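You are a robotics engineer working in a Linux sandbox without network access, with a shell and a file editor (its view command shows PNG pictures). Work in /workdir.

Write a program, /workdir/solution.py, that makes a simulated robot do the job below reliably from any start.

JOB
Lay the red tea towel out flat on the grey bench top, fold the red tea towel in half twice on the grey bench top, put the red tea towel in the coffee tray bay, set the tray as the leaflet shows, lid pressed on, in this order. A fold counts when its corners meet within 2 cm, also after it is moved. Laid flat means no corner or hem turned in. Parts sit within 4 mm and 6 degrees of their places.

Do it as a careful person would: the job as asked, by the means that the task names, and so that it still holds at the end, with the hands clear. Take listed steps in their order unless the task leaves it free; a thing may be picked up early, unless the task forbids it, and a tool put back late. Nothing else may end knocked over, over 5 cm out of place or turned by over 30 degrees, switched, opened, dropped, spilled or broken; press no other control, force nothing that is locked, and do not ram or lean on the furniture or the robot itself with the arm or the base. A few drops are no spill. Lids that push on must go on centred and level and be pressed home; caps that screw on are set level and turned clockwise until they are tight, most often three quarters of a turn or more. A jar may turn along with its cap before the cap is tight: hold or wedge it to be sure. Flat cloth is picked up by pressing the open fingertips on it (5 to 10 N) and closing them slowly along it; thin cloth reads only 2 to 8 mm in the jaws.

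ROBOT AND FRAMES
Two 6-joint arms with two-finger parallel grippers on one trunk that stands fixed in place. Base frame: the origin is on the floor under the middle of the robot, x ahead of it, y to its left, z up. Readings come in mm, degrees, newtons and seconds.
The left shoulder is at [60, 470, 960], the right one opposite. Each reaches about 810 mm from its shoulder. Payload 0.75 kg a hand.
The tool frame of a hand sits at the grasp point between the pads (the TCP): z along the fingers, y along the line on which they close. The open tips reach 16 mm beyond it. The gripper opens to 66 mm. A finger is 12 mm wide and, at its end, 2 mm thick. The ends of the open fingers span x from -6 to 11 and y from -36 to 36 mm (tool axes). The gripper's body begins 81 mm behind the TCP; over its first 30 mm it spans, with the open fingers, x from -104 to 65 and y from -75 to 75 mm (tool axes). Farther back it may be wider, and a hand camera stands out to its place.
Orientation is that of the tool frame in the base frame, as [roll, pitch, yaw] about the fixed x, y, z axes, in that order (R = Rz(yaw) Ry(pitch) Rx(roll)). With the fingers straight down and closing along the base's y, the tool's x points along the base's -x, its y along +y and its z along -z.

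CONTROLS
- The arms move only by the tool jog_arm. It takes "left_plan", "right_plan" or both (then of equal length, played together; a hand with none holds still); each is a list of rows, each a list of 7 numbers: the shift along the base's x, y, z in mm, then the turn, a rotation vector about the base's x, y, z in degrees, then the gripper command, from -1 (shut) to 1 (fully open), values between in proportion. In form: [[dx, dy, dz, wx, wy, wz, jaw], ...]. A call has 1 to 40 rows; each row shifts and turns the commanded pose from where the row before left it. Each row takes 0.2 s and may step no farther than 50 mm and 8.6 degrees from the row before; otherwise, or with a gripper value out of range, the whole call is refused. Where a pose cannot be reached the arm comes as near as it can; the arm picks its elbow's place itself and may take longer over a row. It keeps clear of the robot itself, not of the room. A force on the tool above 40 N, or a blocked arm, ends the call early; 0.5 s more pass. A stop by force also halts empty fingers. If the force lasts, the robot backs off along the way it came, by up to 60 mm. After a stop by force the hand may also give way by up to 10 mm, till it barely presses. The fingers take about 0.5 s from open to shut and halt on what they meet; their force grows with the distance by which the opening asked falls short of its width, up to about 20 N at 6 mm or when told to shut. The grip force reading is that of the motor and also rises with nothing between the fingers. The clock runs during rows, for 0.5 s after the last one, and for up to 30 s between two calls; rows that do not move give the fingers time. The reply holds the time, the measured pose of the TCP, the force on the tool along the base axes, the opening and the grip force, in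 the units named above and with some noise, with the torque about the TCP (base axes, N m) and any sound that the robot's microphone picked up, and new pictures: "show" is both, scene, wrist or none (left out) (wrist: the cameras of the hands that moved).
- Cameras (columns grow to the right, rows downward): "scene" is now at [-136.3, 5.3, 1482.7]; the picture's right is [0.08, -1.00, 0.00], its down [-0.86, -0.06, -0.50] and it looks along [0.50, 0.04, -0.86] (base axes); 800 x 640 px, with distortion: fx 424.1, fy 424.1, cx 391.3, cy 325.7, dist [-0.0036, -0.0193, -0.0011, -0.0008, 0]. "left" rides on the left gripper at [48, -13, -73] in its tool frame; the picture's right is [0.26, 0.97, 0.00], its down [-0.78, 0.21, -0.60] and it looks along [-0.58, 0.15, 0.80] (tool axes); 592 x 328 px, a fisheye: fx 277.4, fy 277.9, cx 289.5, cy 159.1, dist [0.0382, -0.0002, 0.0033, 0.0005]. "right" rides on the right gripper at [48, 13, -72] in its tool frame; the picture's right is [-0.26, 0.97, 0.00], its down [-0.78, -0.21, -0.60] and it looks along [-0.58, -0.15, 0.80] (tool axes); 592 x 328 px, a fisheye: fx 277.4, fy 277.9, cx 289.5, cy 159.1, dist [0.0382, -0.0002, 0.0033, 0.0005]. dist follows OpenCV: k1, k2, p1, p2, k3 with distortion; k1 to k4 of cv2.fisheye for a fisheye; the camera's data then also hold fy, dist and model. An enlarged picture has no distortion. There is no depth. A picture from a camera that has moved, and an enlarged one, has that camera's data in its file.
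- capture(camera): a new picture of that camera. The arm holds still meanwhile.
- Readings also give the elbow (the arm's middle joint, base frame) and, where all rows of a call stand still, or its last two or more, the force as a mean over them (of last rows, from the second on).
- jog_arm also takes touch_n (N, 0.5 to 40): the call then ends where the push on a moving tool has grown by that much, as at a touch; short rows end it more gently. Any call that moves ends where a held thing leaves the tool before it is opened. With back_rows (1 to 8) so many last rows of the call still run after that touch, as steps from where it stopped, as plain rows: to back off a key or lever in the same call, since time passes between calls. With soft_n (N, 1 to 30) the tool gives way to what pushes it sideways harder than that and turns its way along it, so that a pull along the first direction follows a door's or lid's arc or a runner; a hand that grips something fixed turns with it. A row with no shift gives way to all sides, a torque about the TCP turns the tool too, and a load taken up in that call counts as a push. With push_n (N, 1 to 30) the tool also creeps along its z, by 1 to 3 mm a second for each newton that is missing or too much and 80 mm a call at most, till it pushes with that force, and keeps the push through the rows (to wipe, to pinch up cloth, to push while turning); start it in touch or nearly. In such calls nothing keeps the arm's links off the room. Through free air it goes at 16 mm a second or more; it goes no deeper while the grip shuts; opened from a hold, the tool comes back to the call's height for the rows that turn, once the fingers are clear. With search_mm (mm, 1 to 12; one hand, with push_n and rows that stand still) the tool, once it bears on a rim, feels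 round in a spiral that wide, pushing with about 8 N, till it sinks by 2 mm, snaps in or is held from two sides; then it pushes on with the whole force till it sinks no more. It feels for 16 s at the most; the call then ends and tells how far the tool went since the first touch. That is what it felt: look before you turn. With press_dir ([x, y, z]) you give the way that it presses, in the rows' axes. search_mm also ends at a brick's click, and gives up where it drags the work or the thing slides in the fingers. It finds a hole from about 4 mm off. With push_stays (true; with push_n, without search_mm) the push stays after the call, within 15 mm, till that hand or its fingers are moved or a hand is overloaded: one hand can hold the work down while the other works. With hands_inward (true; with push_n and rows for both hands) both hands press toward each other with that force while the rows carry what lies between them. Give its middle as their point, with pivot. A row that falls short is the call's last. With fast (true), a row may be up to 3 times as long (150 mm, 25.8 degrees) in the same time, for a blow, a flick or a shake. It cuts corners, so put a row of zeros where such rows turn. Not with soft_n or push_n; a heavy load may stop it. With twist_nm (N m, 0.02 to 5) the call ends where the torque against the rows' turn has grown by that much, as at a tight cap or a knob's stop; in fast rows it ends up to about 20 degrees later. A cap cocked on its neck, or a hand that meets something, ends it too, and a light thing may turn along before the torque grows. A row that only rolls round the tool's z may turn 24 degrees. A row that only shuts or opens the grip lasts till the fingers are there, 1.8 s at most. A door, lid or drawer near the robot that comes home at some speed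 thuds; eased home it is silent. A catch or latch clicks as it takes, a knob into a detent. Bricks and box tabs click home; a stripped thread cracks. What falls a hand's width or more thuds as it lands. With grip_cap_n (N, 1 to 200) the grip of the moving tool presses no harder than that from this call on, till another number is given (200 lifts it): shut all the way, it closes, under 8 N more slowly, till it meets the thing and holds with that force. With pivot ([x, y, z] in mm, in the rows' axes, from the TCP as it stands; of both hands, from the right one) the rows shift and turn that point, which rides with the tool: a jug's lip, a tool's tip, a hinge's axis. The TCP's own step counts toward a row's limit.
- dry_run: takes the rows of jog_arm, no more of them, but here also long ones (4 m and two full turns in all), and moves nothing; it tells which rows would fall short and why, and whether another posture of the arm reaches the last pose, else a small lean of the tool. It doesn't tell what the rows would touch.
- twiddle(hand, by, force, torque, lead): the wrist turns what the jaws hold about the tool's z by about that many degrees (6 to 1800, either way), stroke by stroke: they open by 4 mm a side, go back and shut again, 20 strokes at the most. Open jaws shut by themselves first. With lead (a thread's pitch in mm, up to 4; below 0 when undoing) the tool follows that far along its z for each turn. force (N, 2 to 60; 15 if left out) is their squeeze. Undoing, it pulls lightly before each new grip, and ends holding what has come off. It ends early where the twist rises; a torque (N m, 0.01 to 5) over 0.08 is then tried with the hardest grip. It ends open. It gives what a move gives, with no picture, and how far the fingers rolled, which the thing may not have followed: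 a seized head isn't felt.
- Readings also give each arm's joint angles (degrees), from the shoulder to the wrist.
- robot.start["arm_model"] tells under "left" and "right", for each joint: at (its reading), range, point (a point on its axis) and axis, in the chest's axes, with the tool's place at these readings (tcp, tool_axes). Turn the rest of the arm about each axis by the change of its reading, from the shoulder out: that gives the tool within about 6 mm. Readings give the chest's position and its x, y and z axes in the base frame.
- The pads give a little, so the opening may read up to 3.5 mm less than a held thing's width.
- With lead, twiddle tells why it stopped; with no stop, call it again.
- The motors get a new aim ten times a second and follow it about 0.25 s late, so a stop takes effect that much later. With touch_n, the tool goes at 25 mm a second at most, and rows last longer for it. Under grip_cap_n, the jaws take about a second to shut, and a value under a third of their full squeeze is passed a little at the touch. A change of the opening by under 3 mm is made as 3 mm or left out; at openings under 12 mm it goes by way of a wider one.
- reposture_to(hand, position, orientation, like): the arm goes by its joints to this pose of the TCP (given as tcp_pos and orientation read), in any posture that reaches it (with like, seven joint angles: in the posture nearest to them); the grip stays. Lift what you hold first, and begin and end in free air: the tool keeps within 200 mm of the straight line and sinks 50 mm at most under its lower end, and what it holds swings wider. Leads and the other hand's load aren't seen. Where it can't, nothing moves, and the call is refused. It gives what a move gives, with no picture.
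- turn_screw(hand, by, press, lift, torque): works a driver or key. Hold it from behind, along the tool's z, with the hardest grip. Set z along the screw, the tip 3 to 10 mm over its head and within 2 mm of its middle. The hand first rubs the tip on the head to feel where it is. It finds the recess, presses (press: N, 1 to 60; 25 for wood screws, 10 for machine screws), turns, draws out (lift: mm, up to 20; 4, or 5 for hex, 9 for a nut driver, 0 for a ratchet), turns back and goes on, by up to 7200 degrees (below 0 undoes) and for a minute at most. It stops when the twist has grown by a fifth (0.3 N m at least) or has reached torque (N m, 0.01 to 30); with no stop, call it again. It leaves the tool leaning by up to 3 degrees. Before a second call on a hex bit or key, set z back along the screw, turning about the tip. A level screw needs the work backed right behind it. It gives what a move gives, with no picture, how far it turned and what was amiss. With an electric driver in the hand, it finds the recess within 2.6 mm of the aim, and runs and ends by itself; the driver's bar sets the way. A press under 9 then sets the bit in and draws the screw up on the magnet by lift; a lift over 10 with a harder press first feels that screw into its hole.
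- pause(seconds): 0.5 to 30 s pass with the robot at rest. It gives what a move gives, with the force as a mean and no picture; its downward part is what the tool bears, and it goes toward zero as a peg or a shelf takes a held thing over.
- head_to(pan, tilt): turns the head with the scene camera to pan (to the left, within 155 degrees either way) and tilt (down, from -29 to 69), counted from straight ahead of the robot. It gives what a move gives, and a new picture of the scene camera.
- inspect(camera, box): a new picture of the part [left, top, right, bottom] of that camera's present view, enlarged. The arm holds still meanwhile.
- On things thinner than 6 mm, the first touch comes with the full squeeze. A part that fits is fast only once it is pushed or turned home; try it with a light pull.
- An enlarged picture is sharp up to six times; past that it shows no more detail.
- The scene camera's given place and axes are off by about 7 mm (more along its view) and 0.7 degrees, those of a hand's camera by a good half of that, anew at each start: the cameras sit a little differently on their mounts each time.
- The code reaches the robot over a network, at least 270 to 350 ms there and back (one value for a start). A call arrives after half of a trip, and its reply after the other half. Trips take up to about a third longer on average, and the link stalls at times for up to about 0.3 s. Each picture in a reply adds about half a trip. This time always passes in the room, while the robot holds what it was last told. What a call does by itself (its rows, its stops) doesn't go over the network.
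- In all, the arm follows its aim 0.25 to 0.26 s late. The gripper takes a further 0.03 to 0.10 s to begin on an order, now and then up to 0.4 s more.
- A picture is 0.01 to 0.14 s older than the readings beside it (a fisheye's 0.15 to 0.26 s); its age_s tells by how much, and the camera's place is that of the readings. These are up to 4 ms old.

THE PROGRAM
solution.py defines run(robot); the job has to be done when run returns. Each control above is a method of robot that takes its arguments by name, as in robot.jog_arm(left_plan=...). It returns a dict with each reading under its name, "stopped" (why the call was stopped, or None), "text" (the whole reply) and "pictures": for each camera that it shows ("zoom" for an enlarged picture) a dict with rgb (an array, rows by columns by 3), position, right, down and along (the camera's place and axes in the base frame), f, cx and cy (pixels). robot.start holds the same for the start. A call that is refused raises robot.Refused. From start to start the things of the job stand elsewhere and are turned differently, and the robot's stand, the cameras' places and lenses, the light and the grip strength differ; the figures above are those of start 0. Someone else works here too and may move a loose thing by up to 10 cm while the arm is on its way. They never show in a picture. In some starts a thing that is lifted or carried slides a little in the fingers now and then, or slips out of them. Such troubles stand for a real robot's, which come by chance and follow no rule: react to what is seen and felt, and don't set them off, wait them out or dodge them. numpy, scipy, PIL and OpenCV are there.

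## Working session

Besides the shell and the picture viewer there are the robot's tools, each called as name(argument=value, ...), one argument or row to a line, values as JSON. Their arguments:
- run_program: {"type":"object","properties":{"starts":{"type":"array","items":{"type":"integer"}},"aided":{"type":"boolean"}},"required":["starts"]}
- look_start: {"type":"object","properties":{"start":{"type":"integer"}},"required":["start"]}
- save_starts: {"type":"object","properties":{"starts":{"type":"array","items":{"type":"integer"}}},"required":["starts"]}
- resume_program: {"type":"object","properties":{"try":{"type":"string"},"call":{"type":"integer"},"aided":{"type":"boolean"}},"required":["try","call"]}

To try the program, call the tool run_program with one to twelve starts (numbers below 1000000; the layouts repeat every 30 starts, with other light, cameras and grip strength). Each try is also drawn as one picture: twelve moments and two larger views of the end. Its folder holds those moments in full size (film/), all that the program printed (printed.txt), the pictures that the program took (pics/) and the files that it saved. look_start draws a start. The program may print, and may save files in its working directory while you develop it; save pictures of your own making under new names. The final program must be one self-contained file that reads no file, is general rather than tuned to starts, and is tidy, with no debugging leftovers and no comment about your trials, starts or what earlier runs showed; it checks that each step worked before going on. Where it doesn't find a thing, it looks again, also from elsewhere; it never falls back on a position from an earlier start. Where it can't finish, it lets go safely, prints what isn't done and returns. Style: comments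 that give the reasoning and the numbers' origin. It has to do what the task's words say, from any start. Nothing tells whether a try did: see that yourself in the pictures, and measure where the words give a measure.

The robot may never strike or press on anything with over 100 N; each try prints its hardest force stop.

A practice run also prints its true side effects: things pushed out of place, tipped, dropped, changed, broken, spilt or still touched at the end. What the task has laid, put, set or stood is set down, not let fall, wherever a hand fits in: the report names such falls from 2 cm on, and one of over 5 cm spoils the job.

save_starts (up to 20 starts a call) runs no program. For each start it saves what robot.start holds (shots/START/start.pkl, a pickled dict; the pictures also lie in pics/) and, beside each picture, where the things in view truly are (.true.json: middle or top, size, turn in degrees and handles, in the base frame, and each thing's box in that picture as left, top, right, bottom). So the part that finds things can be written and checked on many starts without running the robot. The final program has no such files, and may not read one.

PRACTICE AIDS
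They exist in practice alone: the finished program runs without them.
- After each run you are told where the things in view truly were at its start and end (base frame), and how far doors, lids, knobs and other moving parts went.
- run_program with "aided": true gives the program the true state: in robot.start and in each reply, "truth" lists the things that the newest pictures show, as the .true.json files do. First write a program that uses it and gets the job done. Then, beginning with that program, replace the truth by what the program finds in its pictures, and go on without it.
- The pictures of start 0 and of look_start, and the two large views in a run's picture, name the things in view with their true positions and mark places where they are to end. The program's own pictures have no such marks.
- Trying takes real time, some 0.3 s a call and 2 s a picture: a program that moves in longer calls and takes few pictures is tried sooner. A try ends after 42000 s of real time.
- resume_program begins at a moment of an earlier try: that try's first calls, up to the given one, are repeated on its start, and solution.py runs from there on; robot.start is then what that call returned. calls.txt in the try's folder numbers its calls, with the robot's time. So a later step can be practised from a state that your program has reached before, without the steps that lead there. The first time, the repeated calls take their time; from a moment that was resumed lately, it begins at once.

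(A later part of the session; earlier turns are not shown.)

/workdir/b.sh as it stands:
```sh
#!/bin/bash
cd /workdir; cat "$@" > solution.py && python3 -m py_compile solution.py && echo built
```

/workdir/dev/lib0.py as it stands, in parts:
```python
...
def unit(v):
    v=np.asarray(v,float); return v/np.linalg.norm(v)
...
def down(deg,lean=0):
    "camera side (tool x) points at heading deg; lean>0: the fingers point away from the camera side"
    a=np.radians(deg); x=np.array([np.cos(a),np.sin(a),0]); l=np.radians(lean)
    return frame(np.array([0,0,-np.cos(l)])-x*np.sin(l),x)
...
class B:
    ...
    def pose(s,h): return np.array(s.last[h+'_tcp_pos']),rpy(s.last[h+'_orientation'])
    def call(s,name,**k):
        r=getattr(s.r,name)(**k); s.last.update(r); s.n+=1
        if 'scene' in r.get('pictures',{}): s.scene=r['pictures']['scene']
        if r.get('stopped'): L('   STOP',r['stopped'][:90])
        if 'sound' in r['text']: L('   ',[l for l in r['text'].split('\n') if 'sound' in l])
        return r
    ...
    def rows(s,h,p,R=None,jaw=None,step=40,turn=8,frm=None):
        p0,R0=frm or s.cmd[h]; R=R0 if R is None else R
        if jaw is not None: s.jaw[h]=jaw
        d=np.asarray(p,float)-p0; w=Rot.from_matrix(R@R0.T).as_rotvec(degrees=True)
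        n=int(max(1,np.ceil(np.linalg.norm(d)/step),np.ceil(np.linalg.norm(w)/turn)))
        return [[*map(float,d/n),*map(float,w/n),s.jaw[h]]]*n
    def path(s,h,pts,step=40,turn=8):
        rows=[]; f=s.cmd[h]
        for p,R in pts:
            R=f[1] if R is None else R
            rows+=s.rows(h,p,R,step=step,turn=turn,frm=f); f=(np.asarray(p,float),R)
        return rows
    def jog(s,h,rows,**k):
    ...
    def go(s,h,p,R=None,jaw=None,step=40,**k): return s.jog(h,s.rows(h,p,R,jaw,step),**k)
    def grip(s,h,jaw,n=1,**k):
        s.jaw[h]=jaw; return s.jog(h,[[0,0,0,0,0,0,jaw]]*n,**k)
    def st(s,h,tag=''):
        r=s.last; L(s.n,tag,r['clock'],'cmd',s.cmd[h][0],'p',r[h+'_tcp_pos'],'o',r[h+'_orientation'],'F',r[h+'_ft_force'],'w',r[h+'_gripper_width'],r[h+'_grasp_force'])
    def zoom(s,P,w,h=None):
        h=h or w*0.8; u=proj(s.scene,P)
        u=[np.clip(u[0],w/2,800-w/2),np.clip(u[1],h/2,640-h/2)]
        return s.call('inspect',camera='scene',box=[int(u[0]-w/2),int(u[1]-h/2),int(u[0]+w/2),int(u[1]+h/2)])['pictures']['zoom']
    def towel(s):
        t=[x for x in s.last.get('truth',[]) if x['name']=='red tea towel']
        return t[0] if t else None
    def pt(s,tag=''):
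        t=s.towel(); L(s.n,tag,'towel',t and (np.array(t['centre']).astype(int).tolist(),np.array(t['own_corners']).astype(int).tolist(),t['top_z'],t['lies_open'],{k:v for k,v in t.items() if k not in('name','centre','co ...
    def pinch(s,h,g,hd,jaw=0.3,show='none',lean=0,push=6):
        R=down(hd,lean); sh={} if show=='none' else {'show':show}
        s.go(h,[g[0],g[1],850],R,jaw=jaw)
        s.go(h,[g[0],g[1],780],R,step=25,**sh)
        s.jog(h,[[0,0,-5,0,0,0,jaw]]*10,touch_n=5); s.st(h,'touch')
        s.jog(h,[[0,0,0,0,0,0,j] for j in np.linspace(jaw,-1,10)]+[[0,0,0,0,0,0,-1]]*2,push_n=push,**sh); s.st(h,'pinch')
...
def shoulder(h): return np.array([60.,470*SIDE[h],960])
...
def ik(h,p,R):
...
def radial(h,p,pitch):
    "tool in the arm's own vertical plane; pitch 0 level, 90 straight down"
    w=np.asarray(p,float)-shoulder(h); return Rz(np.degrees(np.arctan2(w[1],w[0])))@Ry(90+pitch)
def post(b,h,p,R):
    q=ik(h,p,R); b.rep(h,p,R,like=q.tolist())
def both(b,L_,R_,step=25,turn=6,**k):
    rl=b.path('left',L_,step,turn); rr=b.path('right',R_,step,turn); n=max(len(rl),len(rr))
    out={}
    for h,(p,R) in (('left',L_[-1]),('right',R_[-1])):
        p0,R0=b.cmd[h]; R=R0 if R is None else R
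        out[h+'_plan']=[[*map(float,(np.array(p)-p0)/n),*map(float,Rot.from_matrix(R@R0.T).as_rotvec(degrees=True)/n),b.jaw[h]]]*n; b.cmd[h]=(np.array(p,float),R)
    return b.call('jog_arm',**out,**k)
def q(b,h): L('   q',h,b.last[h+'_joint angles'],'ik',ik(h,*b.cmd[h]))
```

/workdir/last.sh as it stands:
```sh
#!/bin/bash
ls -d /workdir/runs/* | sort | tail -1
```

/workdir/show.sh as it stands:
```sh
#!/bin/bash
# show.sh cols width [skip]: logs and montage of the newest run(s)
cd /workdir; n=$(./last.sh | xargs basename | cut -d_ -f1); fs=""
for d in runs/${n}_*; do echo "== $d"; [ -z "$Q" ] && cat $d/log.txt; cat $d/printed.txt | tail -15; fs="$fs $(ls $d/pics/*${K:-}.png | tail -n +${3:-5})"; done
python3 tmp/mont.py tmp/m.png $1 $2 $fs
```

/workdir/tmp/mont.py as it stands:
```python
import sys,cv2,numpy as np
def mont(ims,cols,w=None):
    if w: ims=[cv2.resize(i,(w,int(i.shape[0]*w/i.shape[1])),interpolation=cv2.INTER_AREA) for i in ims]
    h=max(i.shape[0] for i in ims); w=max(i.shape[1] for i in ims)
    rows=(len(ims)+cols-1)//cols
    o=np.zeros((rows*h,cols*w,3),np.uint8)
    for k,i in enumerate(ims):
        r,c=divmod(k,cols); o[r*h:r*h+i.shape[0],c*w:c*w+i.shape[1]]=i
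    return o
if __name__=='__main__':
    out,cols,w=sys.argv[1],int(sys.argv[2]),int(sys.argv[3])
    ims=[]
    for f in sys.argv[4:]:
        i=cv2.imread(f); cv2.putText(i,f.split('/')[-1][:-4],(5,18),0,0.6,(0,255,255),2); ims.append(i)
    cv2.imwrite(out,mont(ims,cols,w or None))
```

View /workdir/tmp/m.png

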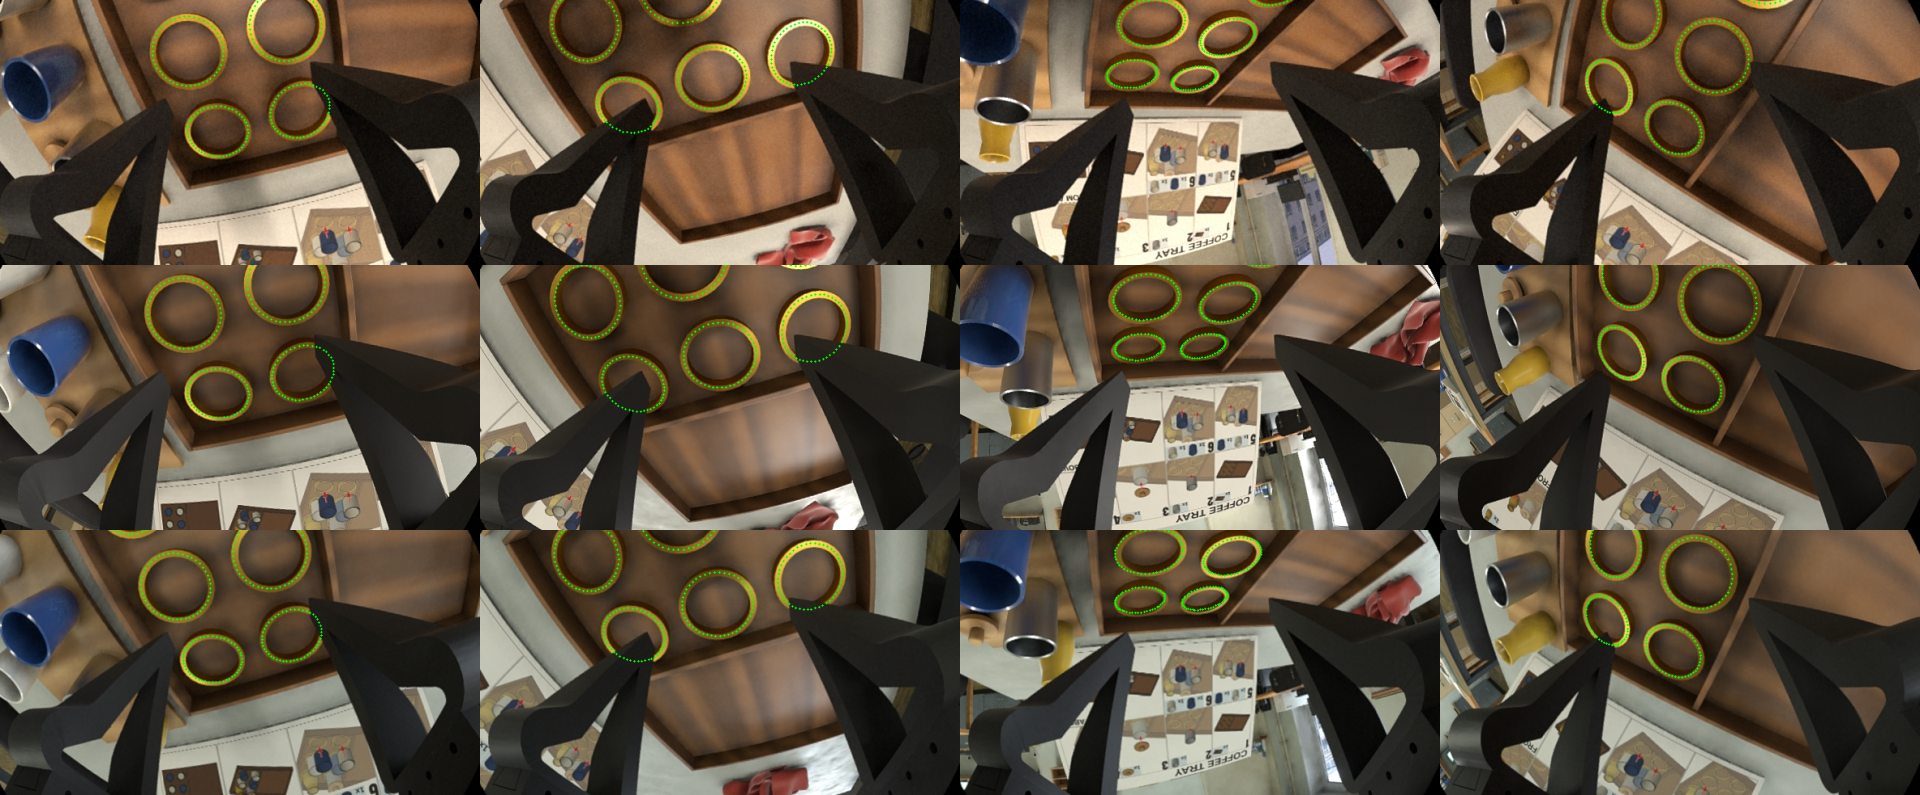

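```bash
cd /workdir
cat >> dev/lib0.py <<'E'
def exact(b,h,p,R=None,tol=3,step=25,n=3,**k):
    p=np.asarray(p,float); b.go(h,p,R,step=step)
    for i in range(n):
        e=p-b.pose(h)[0]
        if np.linalg.norm(e)<tol: break
        b.go(h,b.cmd[h][0]+e,**k)
E
cat > dev/e.py <<'E'
def lowest(b):
    C=np.array(b.towel()['own_corners']); return C[np.argmin(C[:,2])]
def airgrab(b,g):
    b.call('pause',seconds=1.5)
    for k in range(3):
        c=lowest(b); R=radial(g,c,0); b.pt('hang')
        b.grip(g,1)
        if k==0: post(b,g,c-R[:,2]*90-[0,0,30],R)
        b.go(g,c+R[:,2]*4-[0,0,25],R,step=25); exact(b,g,c+R[:,2]*4+[0,0,24],step=10,n=1); b.st(g,'at'); b.pt()
        b.call('capture',camera=g)
        b.grip(g,-1); b.st(g,'shut'); b.pt()
        if b.last[g+'_gripper_width']>0.8: return
        b.grip(g,1); b.go(g,c-R[:,2]*60-[0,0,30]); b.call('pause',seconds=1.5)
def run(robot):
    b=B(robot); h='left'
    b.call('head_to',pan=10,tilt=45)
    p=[300,-450,1100]; post(b,'right',p,radial('right',p,45))
    bay=np.array([x for x in robot.start['truth'] if x['name']=='coffee tray bay'][0]['top'])
    t=b.towel(); m=np.array(t['centre']); C=np.array(t['own_corners'])
    c=C[np.argmax(np.linalg.norm((C-m)[:,:2],axis=1))]; d=unit((m-c)*[1,1,0])
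    hd=np.degrees(np.arctan2(-d[1],-d[0]))
    if abs(hd)<60: hd+=180
    g=c+d*38
    b.pinch(h,g,hd,jaw=0.5,push=8)
    b.go(h,[g[0],g[1],950],step=25); 
    p=[400,350,1300]; b.go(h,p,radial(h,p,25),step=25)
    H=[380,0,1400]; b.go(h,H,radial(h,H,5),step=25)
    airgrab(b,'right')
    pl=[420,130,1330]; pr=[380,-130,1130]
    both(b,[(pl,radial('left',pl,5))],[(pr,radial('right',pr,-10))]); q(b,'right')
    b.grip('left',1); p=[330,300,1330]; b.go('left',p,radial('left',p,5)); b.pt('released')
    post(b,'right',H,radial('right',H,5)); b.st('right','hold')
    airgrab(b,'left')
    pl=[400,230,1080]; pr=[400,-90,1200]
    both(b,[(pl,radial('left',pl,0))],[(pr,radial('right',pr,20))]); b.st('left'); b.st('right'); q(b,'left')
    pl=[400,290,1120]; pr=[400,-90,1120]
    both(b,[(pl,radial('left',pl,60))],[(pr,radial('right',pr,30))]);  b.st('left'); b.st('right'); q(b,'left'); b.pt('380'); b.zoom([400,100,1050],420)
    for y in (320,345):
        b.go('left',[400,y,1120],down(120,20),step=10); b.zoom([400,100,1050],420); b.pt(y); b.st('left'); b.st('right')
E
./b.sh dev/lib0.py dev/e.py
```

```text
built
```

run_program(
  starts=[0,2],
  aided=true,
)

```text
start 0: the program crashed; ended at 33 s after 11 calls; force stops 0; side effects: none; picture: runs/011_start0/film.png
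truly, at the start (base frame, mm): red tea towel middle [454.0, 464.0, 760.0], its own corners [[468.0, 531.0, 741.0], [540.0, 422.0, 748.0], [477.0, 410.0, 784.0], [369.0, 550.0, 741.0]], 27% lying open; grey bench top top [625.0, 160.0, 740.0], turned -90.0 degrees; coffee tray bay top [445.0, 133.0, 745.0], turned -90.0 degrees; espresso cup middle [314.0, -205.0, 777.0], turned -88.0 degrees; espresso cup middle [398.0, -202.0, 777.0], turned -88.0 degrees; espresso cup middle [584.0, -310.0, 777.0], turned 0.0 degrees; espresso cup middle [396.0, -332.0, 775.0], turned -52.0 degrees; sugar pot middle [482.0, -199.0, 779.0], turned -88.0 degrees; milk flask middle [617.0, -209.0, 782.0], turned -23.0 degrees; sugar pot lid middle [485.0, -283.0, 762.0], turned -88.0 degrees; coffee tray middle [445.0, 50.0, 755.0], turned -90.0 degrees
truly, at the end (base frame, mm): red tea towel middle [453.0, 467.0, 758.0], its own corners [[469.0, 531.0, 741.0], [540.0, 424.0, 749.0], [477.0, 414.0, 780.0], [375.0, 557.0, 742.0]], 28% lying open; grey bench top top [625.0, 160.0, 740.0], turned -90.0 degrees; coffee tray bay top [445.0, 133.0, 745.0], turned -90.0 degrees; espresso cup middle [314.0, -205.0, 777.0], turned -88.0 degrees; espresso cup middle [398.0, -202.0, 777.0], turned -88.0 degrees; espresso cup middle [584.0, -310.0, 777.0], turned 0.0 degrees; espresso cup middle [396.0, -332.0, 775.0], turned -52.0 degrees; sugar pot middle [482.0, -199.0, 779.0], turned -88.0 degrees; milk flask middle [617.0, -209.0, 782.0], turned -23.0 degrees; sugar pot lid middle [485.0, -283.0, 762.0], turned -88.0 degrees; crockery board middle [436.0, -243.0, 744.0], turned -88.0 degrees
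Traceback (most recent call last):
  File "solution.py", line 136, in run
    airgrab(b,'right')
    ~~~~~~~^^^^^^^^^^^
  File "solution.py", line 116, in airgrab
    if k==0: post(b,g,c-R[:,2]*90-[0,0,30],R)
             ~~~~^^^^^^^^^^^^^^^^^^^^^^^^^^^^
  File "solution.py", line 94, in post
    q=ik(h,p,R); b.rep(h,p,R,like=q.tolist())
                                  ^^^^^^^^
AttributeError: 'NoneType' object has no attribute 'tolist'

start 2: the program ran to its end; ended at 83 s after 45 calls; force stops 0; side effects: ct towel is still touched; picture: runs/011_start2/film.png
truly, at the start (base frame, mm): red tea towel middle [332.0, 327.0, 761.0], its own corners [[353.0, 397.0, 743.0], [428.0, 305.0, 763.0], [341.0, 194.0, 741.0], [248.0, 415.0, 741.0]], 26% lying open; grey bench top top [575.0, 10.0, 740.0], turned -90.0 degrees; coffee tray bay top [395.0, -17.0, 745.0], turned -90.0 degrees; espresso cup middle [280.0, -345.0, 777.0], turned -94.0 degrees; espresso cup middle [364.0, -351.0, 777.0], turned -94.0 degrees; espresso cup middle [275.0, -429.0, 777.0], turned -94.0 degrees; espresso cup middle [345.0, -438.0, 777.0], turned 4.0 degrees; sugar pot middle [448.0, -356.0, 779.0], turned -94.0 degrees; milk flask middle [535.0, -395.0, 786.0], turned 73.0 degrees; sugar pot lid middle [455.0, -427.0, 762.0], turned 178.0 degrees; coffee tray middle [395.0, -100.0, 755.0], turned -90.0 degrees; crockery board middle [397.0, -395.0, 744.0], turned -94.0 degrees; leaflet middle [705.0, -180.0, 873.0], turned -90.0 degrees
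truly, at the end (base frame, mm): red tea towel middle [410.0, 115.0, 1030.0], its own corners [[407.0, -100.0, 1121.0], [414.0, 201.0, 877.0], [401.0, 351.0, 1117.0], [426.0, 24.0, 900.0]], 21% lying open; grey bench top top [575.0, 10.0, 740.0], turned -90.0 degrees; coffee tray bay top [395.0, -16.0, 745.0], turned -90.0 degrees; espresso cup middle [280.0, -345.0, 777.0], turned -94.0 degrees; espresso cup middle [364.0, -351.0, 777.0], turned -94.0 degrees; espresso cup middle [275.0, -429.0, 777.0], turned -94.0 degrees; espresso cup middle [345.0, -438.0, 777.0], turned 4.0 degrees; sugar pot middle [448.0, -356.0, 779.0], turned -94.0 degrees; milk flask middle [535.0, -395.0, 786.0], turned 73.0 degrees; sugar pot lid middle [455.0, -427.0, 762.0], turned 178.0 degrees; coffee tray middle [395.0, -100.0, 755.0], turned -90.0 degrees; leaflet middle [705.0, -180.0, 873.0], turned -90.0 degrees
solution.py:116: UserWarning: Gimbal lock detected. Setting third angle to zero since it is not possible to uniquely determine all angles.
  if k==0: post(b,g,c-R[:,2]*90-[0,0,30],R)
```

```bash
cd /workdir; ./show.sh 5 390 | cut -c1-170
```

```text
== runs/011_start0
   STOP stopped in row 8 (left hand): the force on the tool changed by as much as was asked; the c
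5 touch 9.8 cmd [395.7 523.  758.2] p [396.9, 521.6, 758.2] o [-179.3, 1.0, 134.3] F [-0.4, -0.1, 2.2] w 48.8 0.1
6 pinch 18.3 cmd [395.7 523.  758.1] p [400.5, 522.2, 758.1] o [180.0, 1.4, 134.1] F [-1.6, 0.1, 10.6] w 5.4 4.1
   STOP stopped in row 4 (left hand): the held thing left the tool; the commanded pose is now the 
10 hang towel ([453, 467, 758], [[469, 531, 741], [540, 424, 749], [477, 414, 780], [375, 557, 742]], 800.0, 0.28, {})
Traceback (most recent call last):
  File "solution.py", line 136, in run
    airgrab(b,'right')
    ~~~~~~~^^^^^^^^^^^
  File "solution.py", line 116, in airgrab
    if k==0: post(b,g,c-R[:,2]*90-[0,0,30],R)
             ~~~~^^^^^^^^^^^^^^^^^^^^^^^^^^^^
  File "solution.py", line 94, in post
    q=ik(h,p,R); b.rep(h,p,R,like=q.tolist())
                                  ^^^^^^^^
AttributeError: 'NoneType' object has no attribute 'tolist'
== runs/011_start2
   STOP stopped in row 8 (left hand): the force on the tool changed by as much as was asked; the c
5 touch 11.0 cmd [338.4 231.9 758.6] p [335.9, 232.3, 758.6] o [-179.4, 0.9, -86.5] F [0.1, 0.0, 3.4] w 50.0 0.0
6 pinch 14.4 cmd [338.4 231.9 759.4] p [336.8, 229.4, 759.4] o [-178.8, 0.5, -86.5] F [-1.3, 0.0, 9.9] w 8.4 27.1
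10 hang towel ([408, -47, 1170], [[374, -110, 955], [360, -62, 1172], [377, -10, 1341], [380, -13, 1021]], 1390.0, 0.1, {})
15 at 36.4 cmd [ 377.8 -103.8  995.4] p [376.8, -108.1, 976.3] o [-172.0, 87.5, -123.3] F [-0.7, -1.2, -3.5] w 66.1 0.0
15  towel ([407, -42, 1171], [[366, -91, 981], [355, -51, 1172], [377, -10, 1342], [383, -5, 1022]], 1391.0, 0.09, {})
17 shut 38.3 cmd [ 377.8 -103.8  995.4] p [376.2, -106.8, 978.2] o [-174.5, 87.6, -125.6] F [-0.7, -0.9, -2.9] w 0.0 19.7
17  towel ([407, -44, 1171], [[367, -93, 952], [356, -54, 1172], [377, -10, 1342], [382, -7, 1022]], 1391.0, 0.1, {})
20 hang towel ([407, -44, 1170], [[367, -94, 953], [356, -55, 1172], [377, -10, 1342], [382, -7, 1022]], 1391.0, 0.1, {})
24 at 49.0 cmd [369.9 -88.4 994. ] p [368.8, -92.7, 975.2] o [-171.4, 87.6, -120.9] F [0.1, -1.1, -3.8] w 65.5 0.0
24  towel ([407, -43, 1171], [[370, -101, 977], [355, -51, 1172], [377, -10, 1342], [383, -6, 1021]], 1390.0, 0.1, {})
26 shut 50.9 cmd [369.9 -88.4 994. ] p [367.8, -91.3, 975.8] o [-178.4, 87.3, -127.7] F [0.1, -0.4, -0.5] w 1.8 27.0
26  towel ([409, -45, 1170], [[383, -112, 981], [362, -63, 1172], [376, -10, 1342], [378, -10, 1022]], 1390.0, 0.1, {})
   q right [47.1, -5.8, 0.0, 132.5, -0.1, -43.9, -0.2] ik [ 46.7  -7.1   0.  131.5   0.  -44.5  -0. ]
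29 released towel ([403, -120, 911], [[393, -148, 1118], [413, -161, 756], [440, -52, 747], [472, -181, 916]], 1130.0, 0.1, {})
30 hold 59.5 cmd [ 380.    0. 1400.] p [386.6, 3.3, 1386.1] o [-179.2, 83.3, -123.8] F [-4.7, -7.8, -8.2] w 1.8 27.1
31 hang towel ([393, 24, 1177], [[392, -9, 1395], [394, -22, 1024], [395, 91, 955], [486, 21, 1185]], 1399.0, 0.11, {})
36 at 70.6 cmd [397.2  85.1 997.9] p [396.5, 88.2, 977.7] o [-177.2, 87.6, 134.6] F [0.1, 0.6, -3.9] w 66.1 0.0
36  towel ([393, 24, 1178], [[391, -8, 1396], [396, -21, 1025], [398, 92, 956], [487, 21, 1186]], 1400.0, 0.11, {})
38 shut 72.5 cmd [397.2  85.1 997.9] p [396.2, 87.8, 977.6] o [-179.9, 87.3, 131.7] F [-0.2, 0.4, -0.6] w 1.8 26.8
38  towel ([392, 26, 1178], [[391, -8, 1396], [397, -26, 1026], [395, 90, 957], [485, 27, 1186]], 1400.0, 0.12, {})
39  75.1 cmd [ 400.  230. 1080.] p [400.6, 227.2, 1069.7] o [170.5, 88.9, 135.0] F [3.8, -2.6, -2.2] w 1.8 27.5
39  75.1 cmd [ 400.  -90. 1200.] p [401.8, -83.9, 1184.2] o [-179.0, 67.9, -130.7] F [3.5, 4.2, 2.8] w 1.8 27.1
   q left [35.5, -13.4, 0.0, 143.3, -0.1, -38.7, -0.2] ik [ 35.2 -15.    0.  143.2  -0.  -38.1   0. ]
40  78.2 cmd [ 400.  290. 1120.] p [397.0, 289.9, 1109.6] o [179.8, 29.0, 151.5] F [-3.9, 2.6, -2.9] w 1.8 26.9
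40  78.2 cmd [ 400.  -90. 1120.] p [399.8, -90.1, 1114.2] o [180.0, 59.2, -132.0] F [0.2, -0.5, 1.6] w 1.8 26.7
   q left [28.2, -13.9, 0.0, 100.2, -0.1, 64.7, -0.3] ik [ 27.9 -13.9   0.   98.7   0.   65.3   0. ]
40 380 towel ([409, 99, 1025], [[408, -100, 1123], [418, 202, 892], [387, 299, 1104], [441, 2, 894]], 1136.0, 0.25, {})
43 320 towel ([406, 103, 1018], [[407, -100, 1121], [424, 191, 872], [396, 327, 1118], [432, 9, 894]], 1123.0, 0.25, {})
43  80.5 cmd [ 400.  320. 1120.] p [397.6, 320.2, 1110.9] o [-179.1, 18.8, 120.5] F [-5.1, -0.2, -3.2] w 1.8 26.7
43  80.5 cmd [ 400.  -90. 1120.] p [399.6, -90.5, 1112.1] o [180.0, 58.7, -132.0] F [-1.4, -0.6, -0.5] w 1.8 26.9
45 345 towel ([409, 115, 1030], [[407, -100, 1121], [412, 201, 877], [401, 351, 1117], [424, 24, 900]], 1122.0, 0.21, {})
45  82.5 cmd [ 400.  345. 1120.] p [402.5, 343.7, 1110.5] o [-178.9, 18.8, 120.4] F [4.8, -1.9, 2.1] w 1.8 27.3
45  82.5 cmd [ 400.  -90. 1120.] p [399.6, -90.5, 1111.8] o [180.0, 58.7, -132.0] F [0.0, -0.6, -0.8] w 1.8 27.4
solution.py:116: UserWarning: Gimbal lock detected. Setting third angle to zero since it is not possible to uniquely determine all angles.
  if k==0: post(b,g,c-R[:,2]*90-[0,0,30],R)
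```

View /workdir/tmp/m.png

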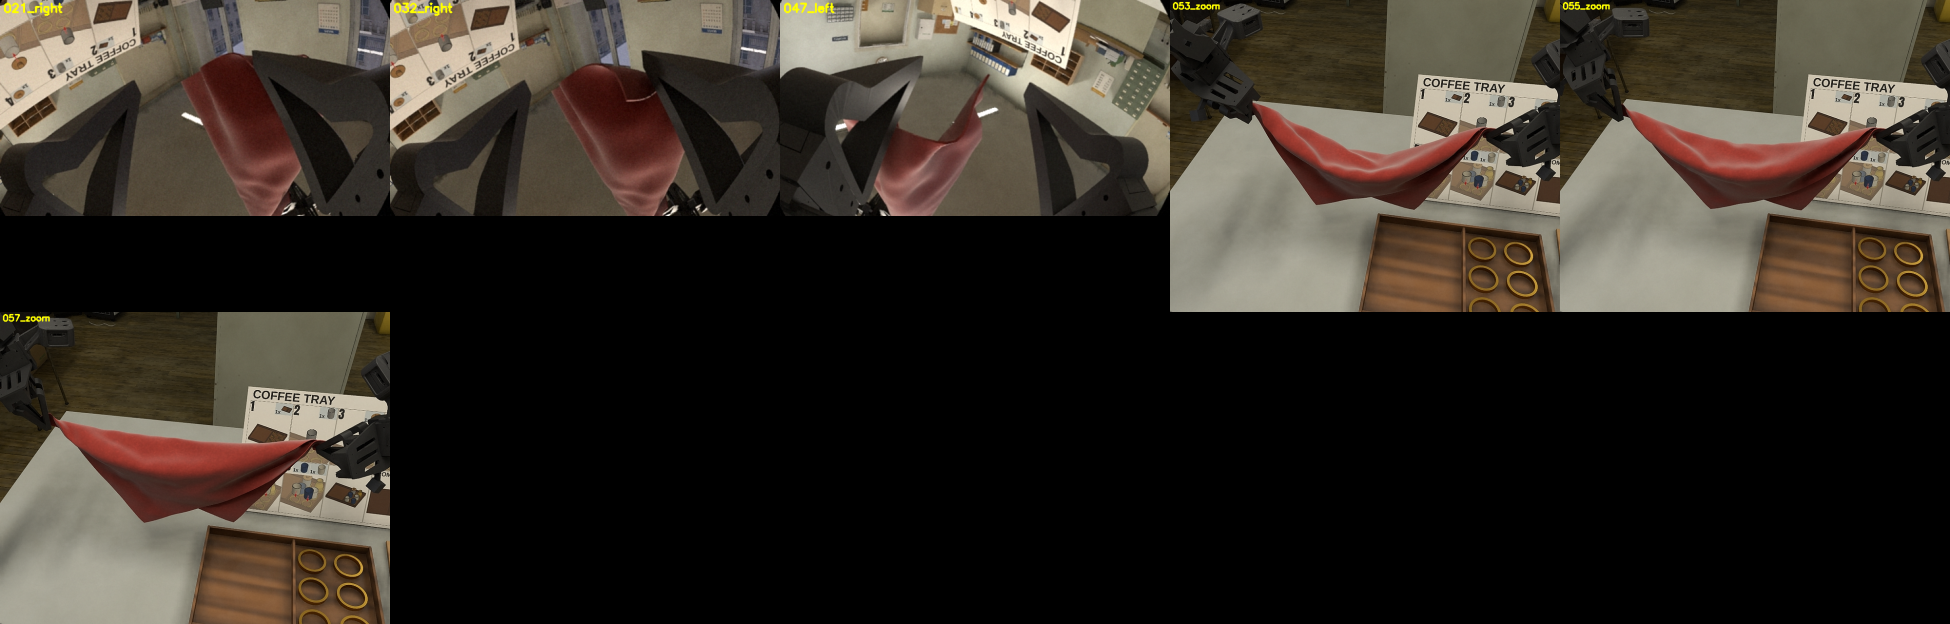

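```bash
cd /workdir
cat >> dev/lib0.py <<'E'
def aim(h,p,hd,maxlean=60):
    "as steep as the reach allows, camera side toward heading hd"
    w=unit((np.asarray(p,float)-shoulder(h))*[1,1,0]); ax=np.cross(w,[0,0,1])
    for l in range(0,85,1):
        R=Rot.from_rotvec(ax*l,degrees=True).as_matrix()@down(hd); qq=ik(h,p,R)
        if qq is not None and qq[1]<62 and qq[3]>32: return R
    return R
def two(b,pts,step=25,turn=6):
    plan={'left':[],'right':[]}
    for tg in pts:
        n=max(len(b.rows(h,*tg[i],step=step,turn=turn)) for i,h in enumerate(plan))
        for i,h in enumerate(plan):
            p,R=tg[i]; p0,R0=b.cmd[h]
            plan[h]+=[[*map(float,(np.array(p)-p0)/n),*map(float,Rot.from_matrix(R@R0.T).as_rotvec(degrees=True)/n),b.jaw[h]]]*n; b.cmd[h]=(np.array(p,float),R)
    for i in range(0,len(plan['left']),40): b.call('jog_arm',left_plan=plan['left'][i:i+40],right_plan=plan['right'][i:i+40])
PARK=[230,760,1050]
def park(b): 
    p=b.cmd['left'][0]; b.jog('left',b.path('left',[([p[0],p[1],max(p[2],900)],None),([300,700,1050],down(200))],step=45))
E
cat > dev/e.py <<'E'
def run(robot):
    b=B(robot)
    b.cmd={'left':(np.array([400,345,1120.]),down(120,20)),'right':(np.array([400,-90,1120.]),radial('right',[400,-90,1120],30))}
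    b.call('head_to',pan=30,tilt=50)
    u=unit([1,1,0]); n=unit([1,-1,0]); A=np.array([265,185,0.]); sep=448
    def st(off,z,zr=None):
        pr=A+n*off+[0,0,zr or z]; pl=A+u*sep+n*off+[0,0,z]
        return [(pl,aim('left',pl,45)),(pr,radial('right',pr,35))]
    two(b,[st(230,1060)]); b.st('left'); b.st('right'); b.pt()
    two(b,[st(230,985),st(200,950),st(110,870),st(30,800),st(0,775,790)],step=15); b.st('left'); b.st('right'); b.pt()
    b.zoom([450,350,740],330)
    b.grip('right',0.6); p=b.cmd['right'][0]; b.go('right',p-b.cmd['right'][1][:,2]*60,step=15); p=[280,-200,1050]; b.go('right',p,radial('right',p,45)); b.pt('rel')
    b.zoom([450,350,740],330)
    p=b.cmd['left'][0]+u*45; p[2]=765; b.go('left',p,aim('left',p,45),step=10); b.pt('drag')
    b.grip('left',0.4); b.go('left',p+u*25+[0,0,10],step=10); park(b)
    b.zoom([450,350,740],300); b.pt()
    b.grip('left',1)
E
./b.sh dev/lib0.py dev/e.py; grep -n "^4[3-5] " runs/011_start2/calls.txt
```

```text
built
43:43 80.9 s inspect
44:44 82.5 s jog_arm
45:45 82.8 s inspect
```

resume_program(
  try="runs/011_start2",
  call=44,
  aided=true,
)

```text
start 2: the program ran to its end; ended at 114 s after 14 calls; force stops 0; side effects: none; picture: runs/012_start2/film.png
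truly, at the start (base frame, mm): red tea towel middle [332.0, 327.0, 761.0], its own corners [[353.0, 397.0, 743.0], [428.0, 305.0, 763.0], [341.0, 194.0, 741.0], [248.0, 415.0, 741.0]], 26% lying open; grey bench top top [575.0, 10.0, 740.0], turned -90.0 degrees; coffee tray bay top [395.0, -17.0, 745.0], turned -90.0 degrees; espresso cup middle [280.0, -345.0, 777.0], turned -94.0 degrees; espresso cup middle [364.0, -351.0, 777.0], turned -94.0 degrees; espresso cup middle [275.0, -429.0, 777.0], turned -94.0 degrees; espresso cup middle [345.0, -438.0, 777.0], turned 4.0 degrees; sugar pot middle [448.0, -356.0, 779.0], turned -94.0 degrees; milk flask middle [535.0, -395.0, 786.0], turned 73.0 degrees; sugar pot lid middle [455.0, -427.0, 762.0], turned 178.0 degrees; coffee tray middle [395.0, -100.0, 755.0], turned -90.0 degrees; crockery board middle [397.0, -395.0, 744.0], turned -94.0 degrees; leaflet middle [705.0, -180.0, 873.0], turned -90.0 degrees
truly, at the end (base frame, mm): red tea towel middle [497.0, 310.0, 744.0], its own corners [[272.0, 199.0, 752.0], [648.0, 268.0, 743.0], [609.0, 535.0, 743.0], [558.0, 157.0, 743.0]], 54% lying open; grey bench top top [575.0, 10.0, 740.0], turned -90.0 degrees; coffee tray bay top [395.0, -16.0, 745.0], turned -90.0 degrees; espresso cup middle [280.0, -345.0, 777.0], turned -94.0 degrees; espresso cup middle [364.0, -351.0, 777.0], turned -94.0 degrees; espresso cup middle [275.0, -429.0, 777.0], turned -94.0 degrees; espresso cup middle [345.0, -438.0, 777.0], turned 4.0 degrees; sugar pot middle [448.0, -356.0, 779.0], turned -94.0 degrees; milk flask middle [535.0, -395.0, 786.0], turned 73.0 degrees; sugar pot lid middle [455.0, -427.0, 762.0], turned 178.0 degrees; coffee tray middle [395.0, -100.0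, 755.0], turned -90.0 degrees; crockery board middle [397.0, -395.0, 744.0], turned -94.0 degrees
```

```bash
cd /workdir; ls $(./last.sh)/pics/*.png | tail -8; K=zoom ./show.sh 3 640 1 | cut -c1-170; tail -2 $(./last.sh)/calls.txt
```

```text
/workdir/runs/012_start2/pics/058_scene.png
/workdir/runs/012_start2/pics/062_zoom.png
/workdir/runs/012_start2/pics/067_zoom.png
/workdir/runs/012_start2/pics/073_zoom.png
== runs/012_start2
2  88.1 cmd [ 744.4  339.1 1060. ] p [742.9, 336.6, 1041.2] o [139.6, -23.6, 53.9] F [-11.9, 2.6, -2.6] w 1.4 27.5
2  88.1 cmd [ 427.6   22.4 1060. ] p [427.8, 17.5, 1044.3] o [179.9, 53.4, -127.2] F [-4.7, -5.2, -1.3] w 1.8 26.7
2  towel ([591, 174, 944], [[438, 9, 1053], [648, 214, 803], [742, 341, 1047], [546, 113, 803]], 1053.0, 0.27, {})
3  94.7 cmd [581.8 501.8 775. ] p [581.3, 494.1, 762.1] o [-178.7, 1.5, 44.8] F [8.7, -0.4, -2.8] w 1.4 26.8
3  94.7 cmd [265. 185. 790.] p [277.1, 165.1, 779.7] o [-179.9, 53.2, -108.9] F [-3.5, -6.9, 3.0] w 1.8 27.0
3  towel ([485, 278, 748], [[291, 161, 789], [636, 241, 743], [585, 495, 773], [546, 126, 743]], 789.0, 0.49, {})
7 rel towel ([483, 279, 746], [[259, 173, 750], [636, 242, 743], [585, 495, 774], [546, 127, 743]], 778.0, 0.51, {})
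9 drag towel ([497, 311, 745], [[272, 199, 752], [647, 268, 743], [618, 527, 772], [558, 156, 743]], 776.0, 0.53, {})
13  towel ([497, 310, 744], [[272, 199, 752], [648, 268, 743], [609, 535, 743], [558, 157, 743]], 773.0, 0.54, {})
57 112.8 s inspect
58 114.2 s jog_arm
```

View /workdir/tmp/m.png

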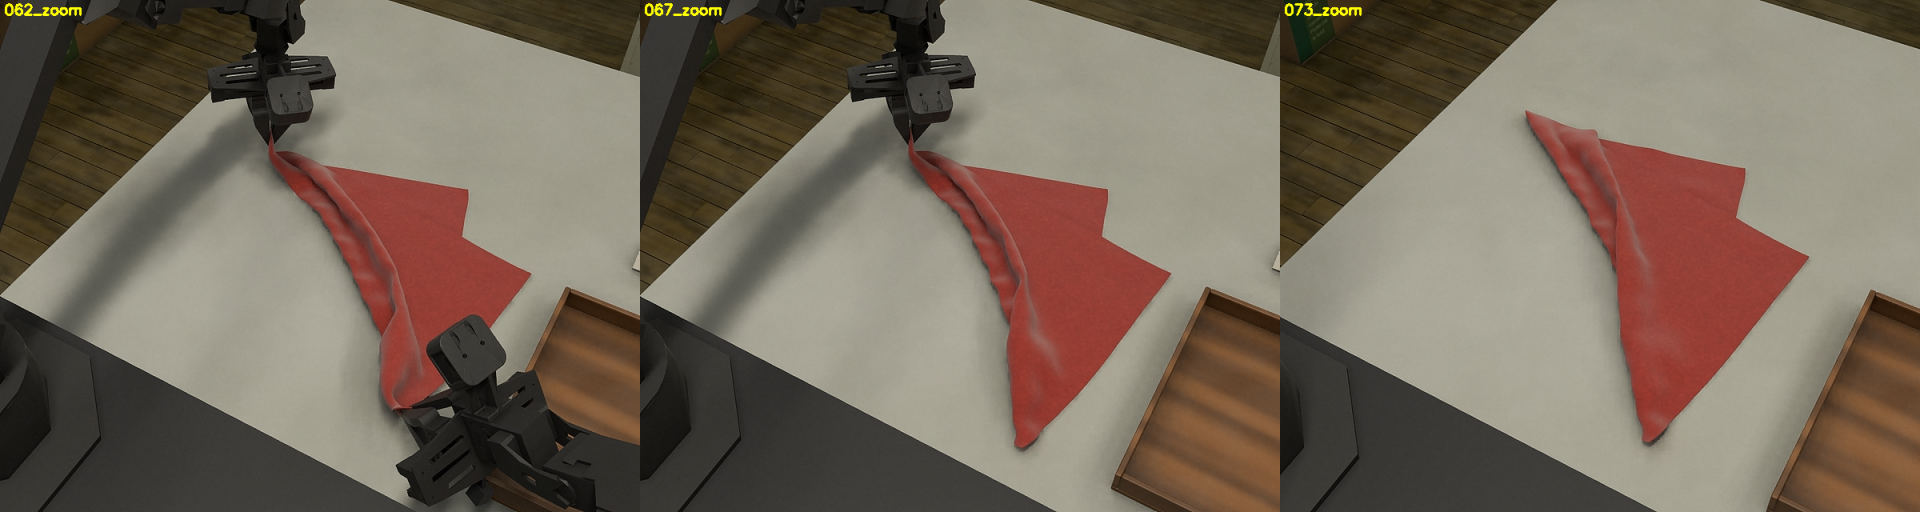

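```bash
cd /workdir && cat >> dev/lib0.py <<'E'
def hdg(v): return float(np.degrees(np.arctan2(v[1],v[0])))
def tilt(R,v,deg):
    "lean the fingers toward horizontal direction v"
    return Rot.from_rotvec(np.cross(unit([v[0],v[1],0]),[0,0,1])*deg,degrees=True).as_matrix()@R
def pinch2(b,g,R,jaw=0.5,push=7,n=8,show=None,z0=830):
    h='left'; sh={'show':show} if show else {}
    g=np.array([g[0],g[1],0.]); 
    p=b.cmd[h][0]; pts=[]
    a0=hdg(b.cmd[h][1][:,0])%360; a1=hdg(R[:,0])%360
    if abs(a0-a1)>150: pts.append(((p+g+[0,0,900])/2,down((a0+a1)/2)))
    b.jaw[h]=jaw
    b.jog(h,b.path(h,pts+[(g+[0,0,z0],R),(g+[0,0,775],R)],step=35))
    e=(g-b.pose(h)[0])*[1,1,0]
    b.jog(h,[[*e,0,0,0,jaw]]+[[0,0,-4,0,0,0,jaw]]*12,touch_n=5,**sh); b.st(h,'touch')
    b.jog(h,[[0,0,0,0,0,0,j] for j in np.linspace(jaw,-1,n)]+[[0,0,0,0,0,0,-1]]*1,push_n=push,press_dir=[0,0,-1],**sh); b.st(h,'pinch')
def arc(b,g0,g1,R0,R1,H,z1=765,n=8,step=20):
    pts=[]; w=Rot.from_matrix(R1@R0.T).as_rotvec()
    for t in np.linspace(0,1,n+1)[1:]:
        s=(1-np.cos(np.pi*t))/2; p=np.array(g0,float)*(1-s)+np.array(g1,float)*s; p[2]=758*(1-t)+z1*t+H*np.sin(np.pi*t)
        pts.append((p,Rot.from_rotvec(w*t).as_matrix()@R0))
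    b.jog('left',b.path('left',pts,step=step))
def corners(b): 
    C=np.array(b.towel()['own_corners']); C[:,2]=0; return C
def start(robot):
    b=B(robot); b.cmd['left']=(np.array([300,700,1050.]),down(200)); b.call('capture',camera='scene'); return b
E
cat > dev/e.py <<'E'
def run(robot):
    b=start(robot); h='left'
    C=corners(b); A,Cc,D=C[0],C[2],C[3]; u=unit(Cc-A); d=unit(unit(A-D)+unit(Cc-D))
    g=D+d*34; R=aim(h,[*g[:2],760],hdg(d)%360)
    pinch2(b,g,R,jaw=0.3,show='wrist')
    m=A+u*((g-A)@u); g1=m+(m-g)*1.0
    R1=tilt(down(hdg(d)),m-g1,40)
    arc(b,g,g1,R,R1,150,z1=775); b.st(h,'over'); b.pt(); b.call('capture',camera=h)
    b.zoom([450,380,740],300)
    b.grip(h,0.2); b.go(h,b.cmd[h][0]+unit(m-g)*30+[0,0,15],step=10); park(b); b.zoom([450,380,740],300); b.pt()
    b.grip('left',1)
E
./b.sh dev/lib0.py dev/e.py
```

```text
built
```

resume_program(
  try="runs/012_start2",
  call=58,
  aided=true,
)

```text
start 2: the program ran to its end; ended at 140 s after 12 calls; force stops 0; side effects: none; picture: runs/013_start2/film.png
truly, at the start (base frame, mm): red tea towel middle [332.0, 327.0, 761.0], its own corners [[353.0, 397.0, 743.0], [428.0, 305.0, 763.0], [341.0, 194.0, 741.0], [248.0, 415.0, 741.0]], 26% lying open; grey bench top top [575.0, 10.0, 740.0], turned -90.0 degrees; coffee tray bay top [395.0, -17.0, 745.0], turned -90.0 degrees; espresso cup middle [280.0, -345.0, 777.0], turned -94.0 degrees; espresso cup middle [364.0, -351.0, 777.0], turned -94.0 degrees; espresso cup middle [275.0, -429.0, 777.0], turned -94.0 degrees; espresso cup middle [345.0, -438.0, 777.0], turned 4.0 degrees; sugar pot middle [448.0, -356.0, 779.0], turned -94.0 degrees; milk flask middle [535.0, -395.0, 786.0], turned 73.0 degrees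; sugar pot lid middle [455.0, -427.0, 762.0], turned 178.0 degrees; coffee tray middle [395.0, -100.0, 755.0], turned -90.0 degrees; crockery board middle [397.0, -395.0, 744.0], turned -94.0 degrees; leaflet middle [705.0, -180.0, 873.0], turned -90.0 degrees
truly, at the end (base frame, mm): red tea towel middle [497.0, 310.0, 744.0], its own corners [[272.0, 199.0, 752.0], [648.0, 268.0, 743.0], [609.0, 535.0, 743.0], [557.0, 158.0, 743.0]], 54% lying open; grey bench top top [575.0, 10.0, 740.0], turned -90.0 degrees; coffee tray bay top [395.0, -16.0, 745.0], turned -90.0 degrees; espresso cup middle [280.0, -345.0, 777.0], turned -94.0 degrees; espresso cup middle [364.0, -351.0, 777.0], turned -94.0 degrees; espresso cup middle [275.0, -429.0, 777.0], turned -94.0 degrees; espresso cup middle [345.0, -438.0, 777.0], turned 4.0 degrees; sugar pot middle [448.0, -356.0, 779.0], turned -94.0 degrees; milk flask middle [535.0, -395.0, 786.0], turned 73.0 degrees; sugar pot lid middle [455.0, -427.0, 762.0], turned 178.0 degrees; coffee tray middle [395.0, -100.0, 755.0], turned -90.0 degrees; crockery board middle [397.0, -395.0, 744.0], turned -94.0 degrees
```

```bash
cd /workdir; ./show.sh 3 600 2 | cut -c1-170; tail -1 $(./last.sh)/calls.txt
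```

```text
== runs/013_start2
   STOP stopped in row 3 (left hand): the force on the tool changed by as much as was asked; the c
3 touch 121.0 cmd [536.9 185.1 766.7] p [534.9, 182.7, 766.6] o [-179.2, -1.8, 126.9] F [-4.7, 2.6, 0.4] w 42.7 0.1
4 pinch 123.8 cmd [536.9 185.1 758.1] p [538.7, 180.1, 758.1] o [-179.5, -0.7, 126.9] F [-6.7, 3.6, 3.9] w 0.0 18.7
5 over 130.8 cmd [257.9 464.6 775. ] p [270.1, 451.0, 819.1] o [174.3, 36.0, 125.1] F [-0.2, 0.1, 2.5] w 0.0 18.8
5  towel ([497, 310, 744], [[272, 199, 752], [648, 268, 743], [609, 535, 743], [557, 158, 743]], 773.0, 0.54, {})
11  towel ([497, 310, 744], [[272, 199, 752], [648, 268, 743], [609, 535, 743], [557, 158, 743]], 773.0, 0.54, {})
70 139.5 s jog_arm
```

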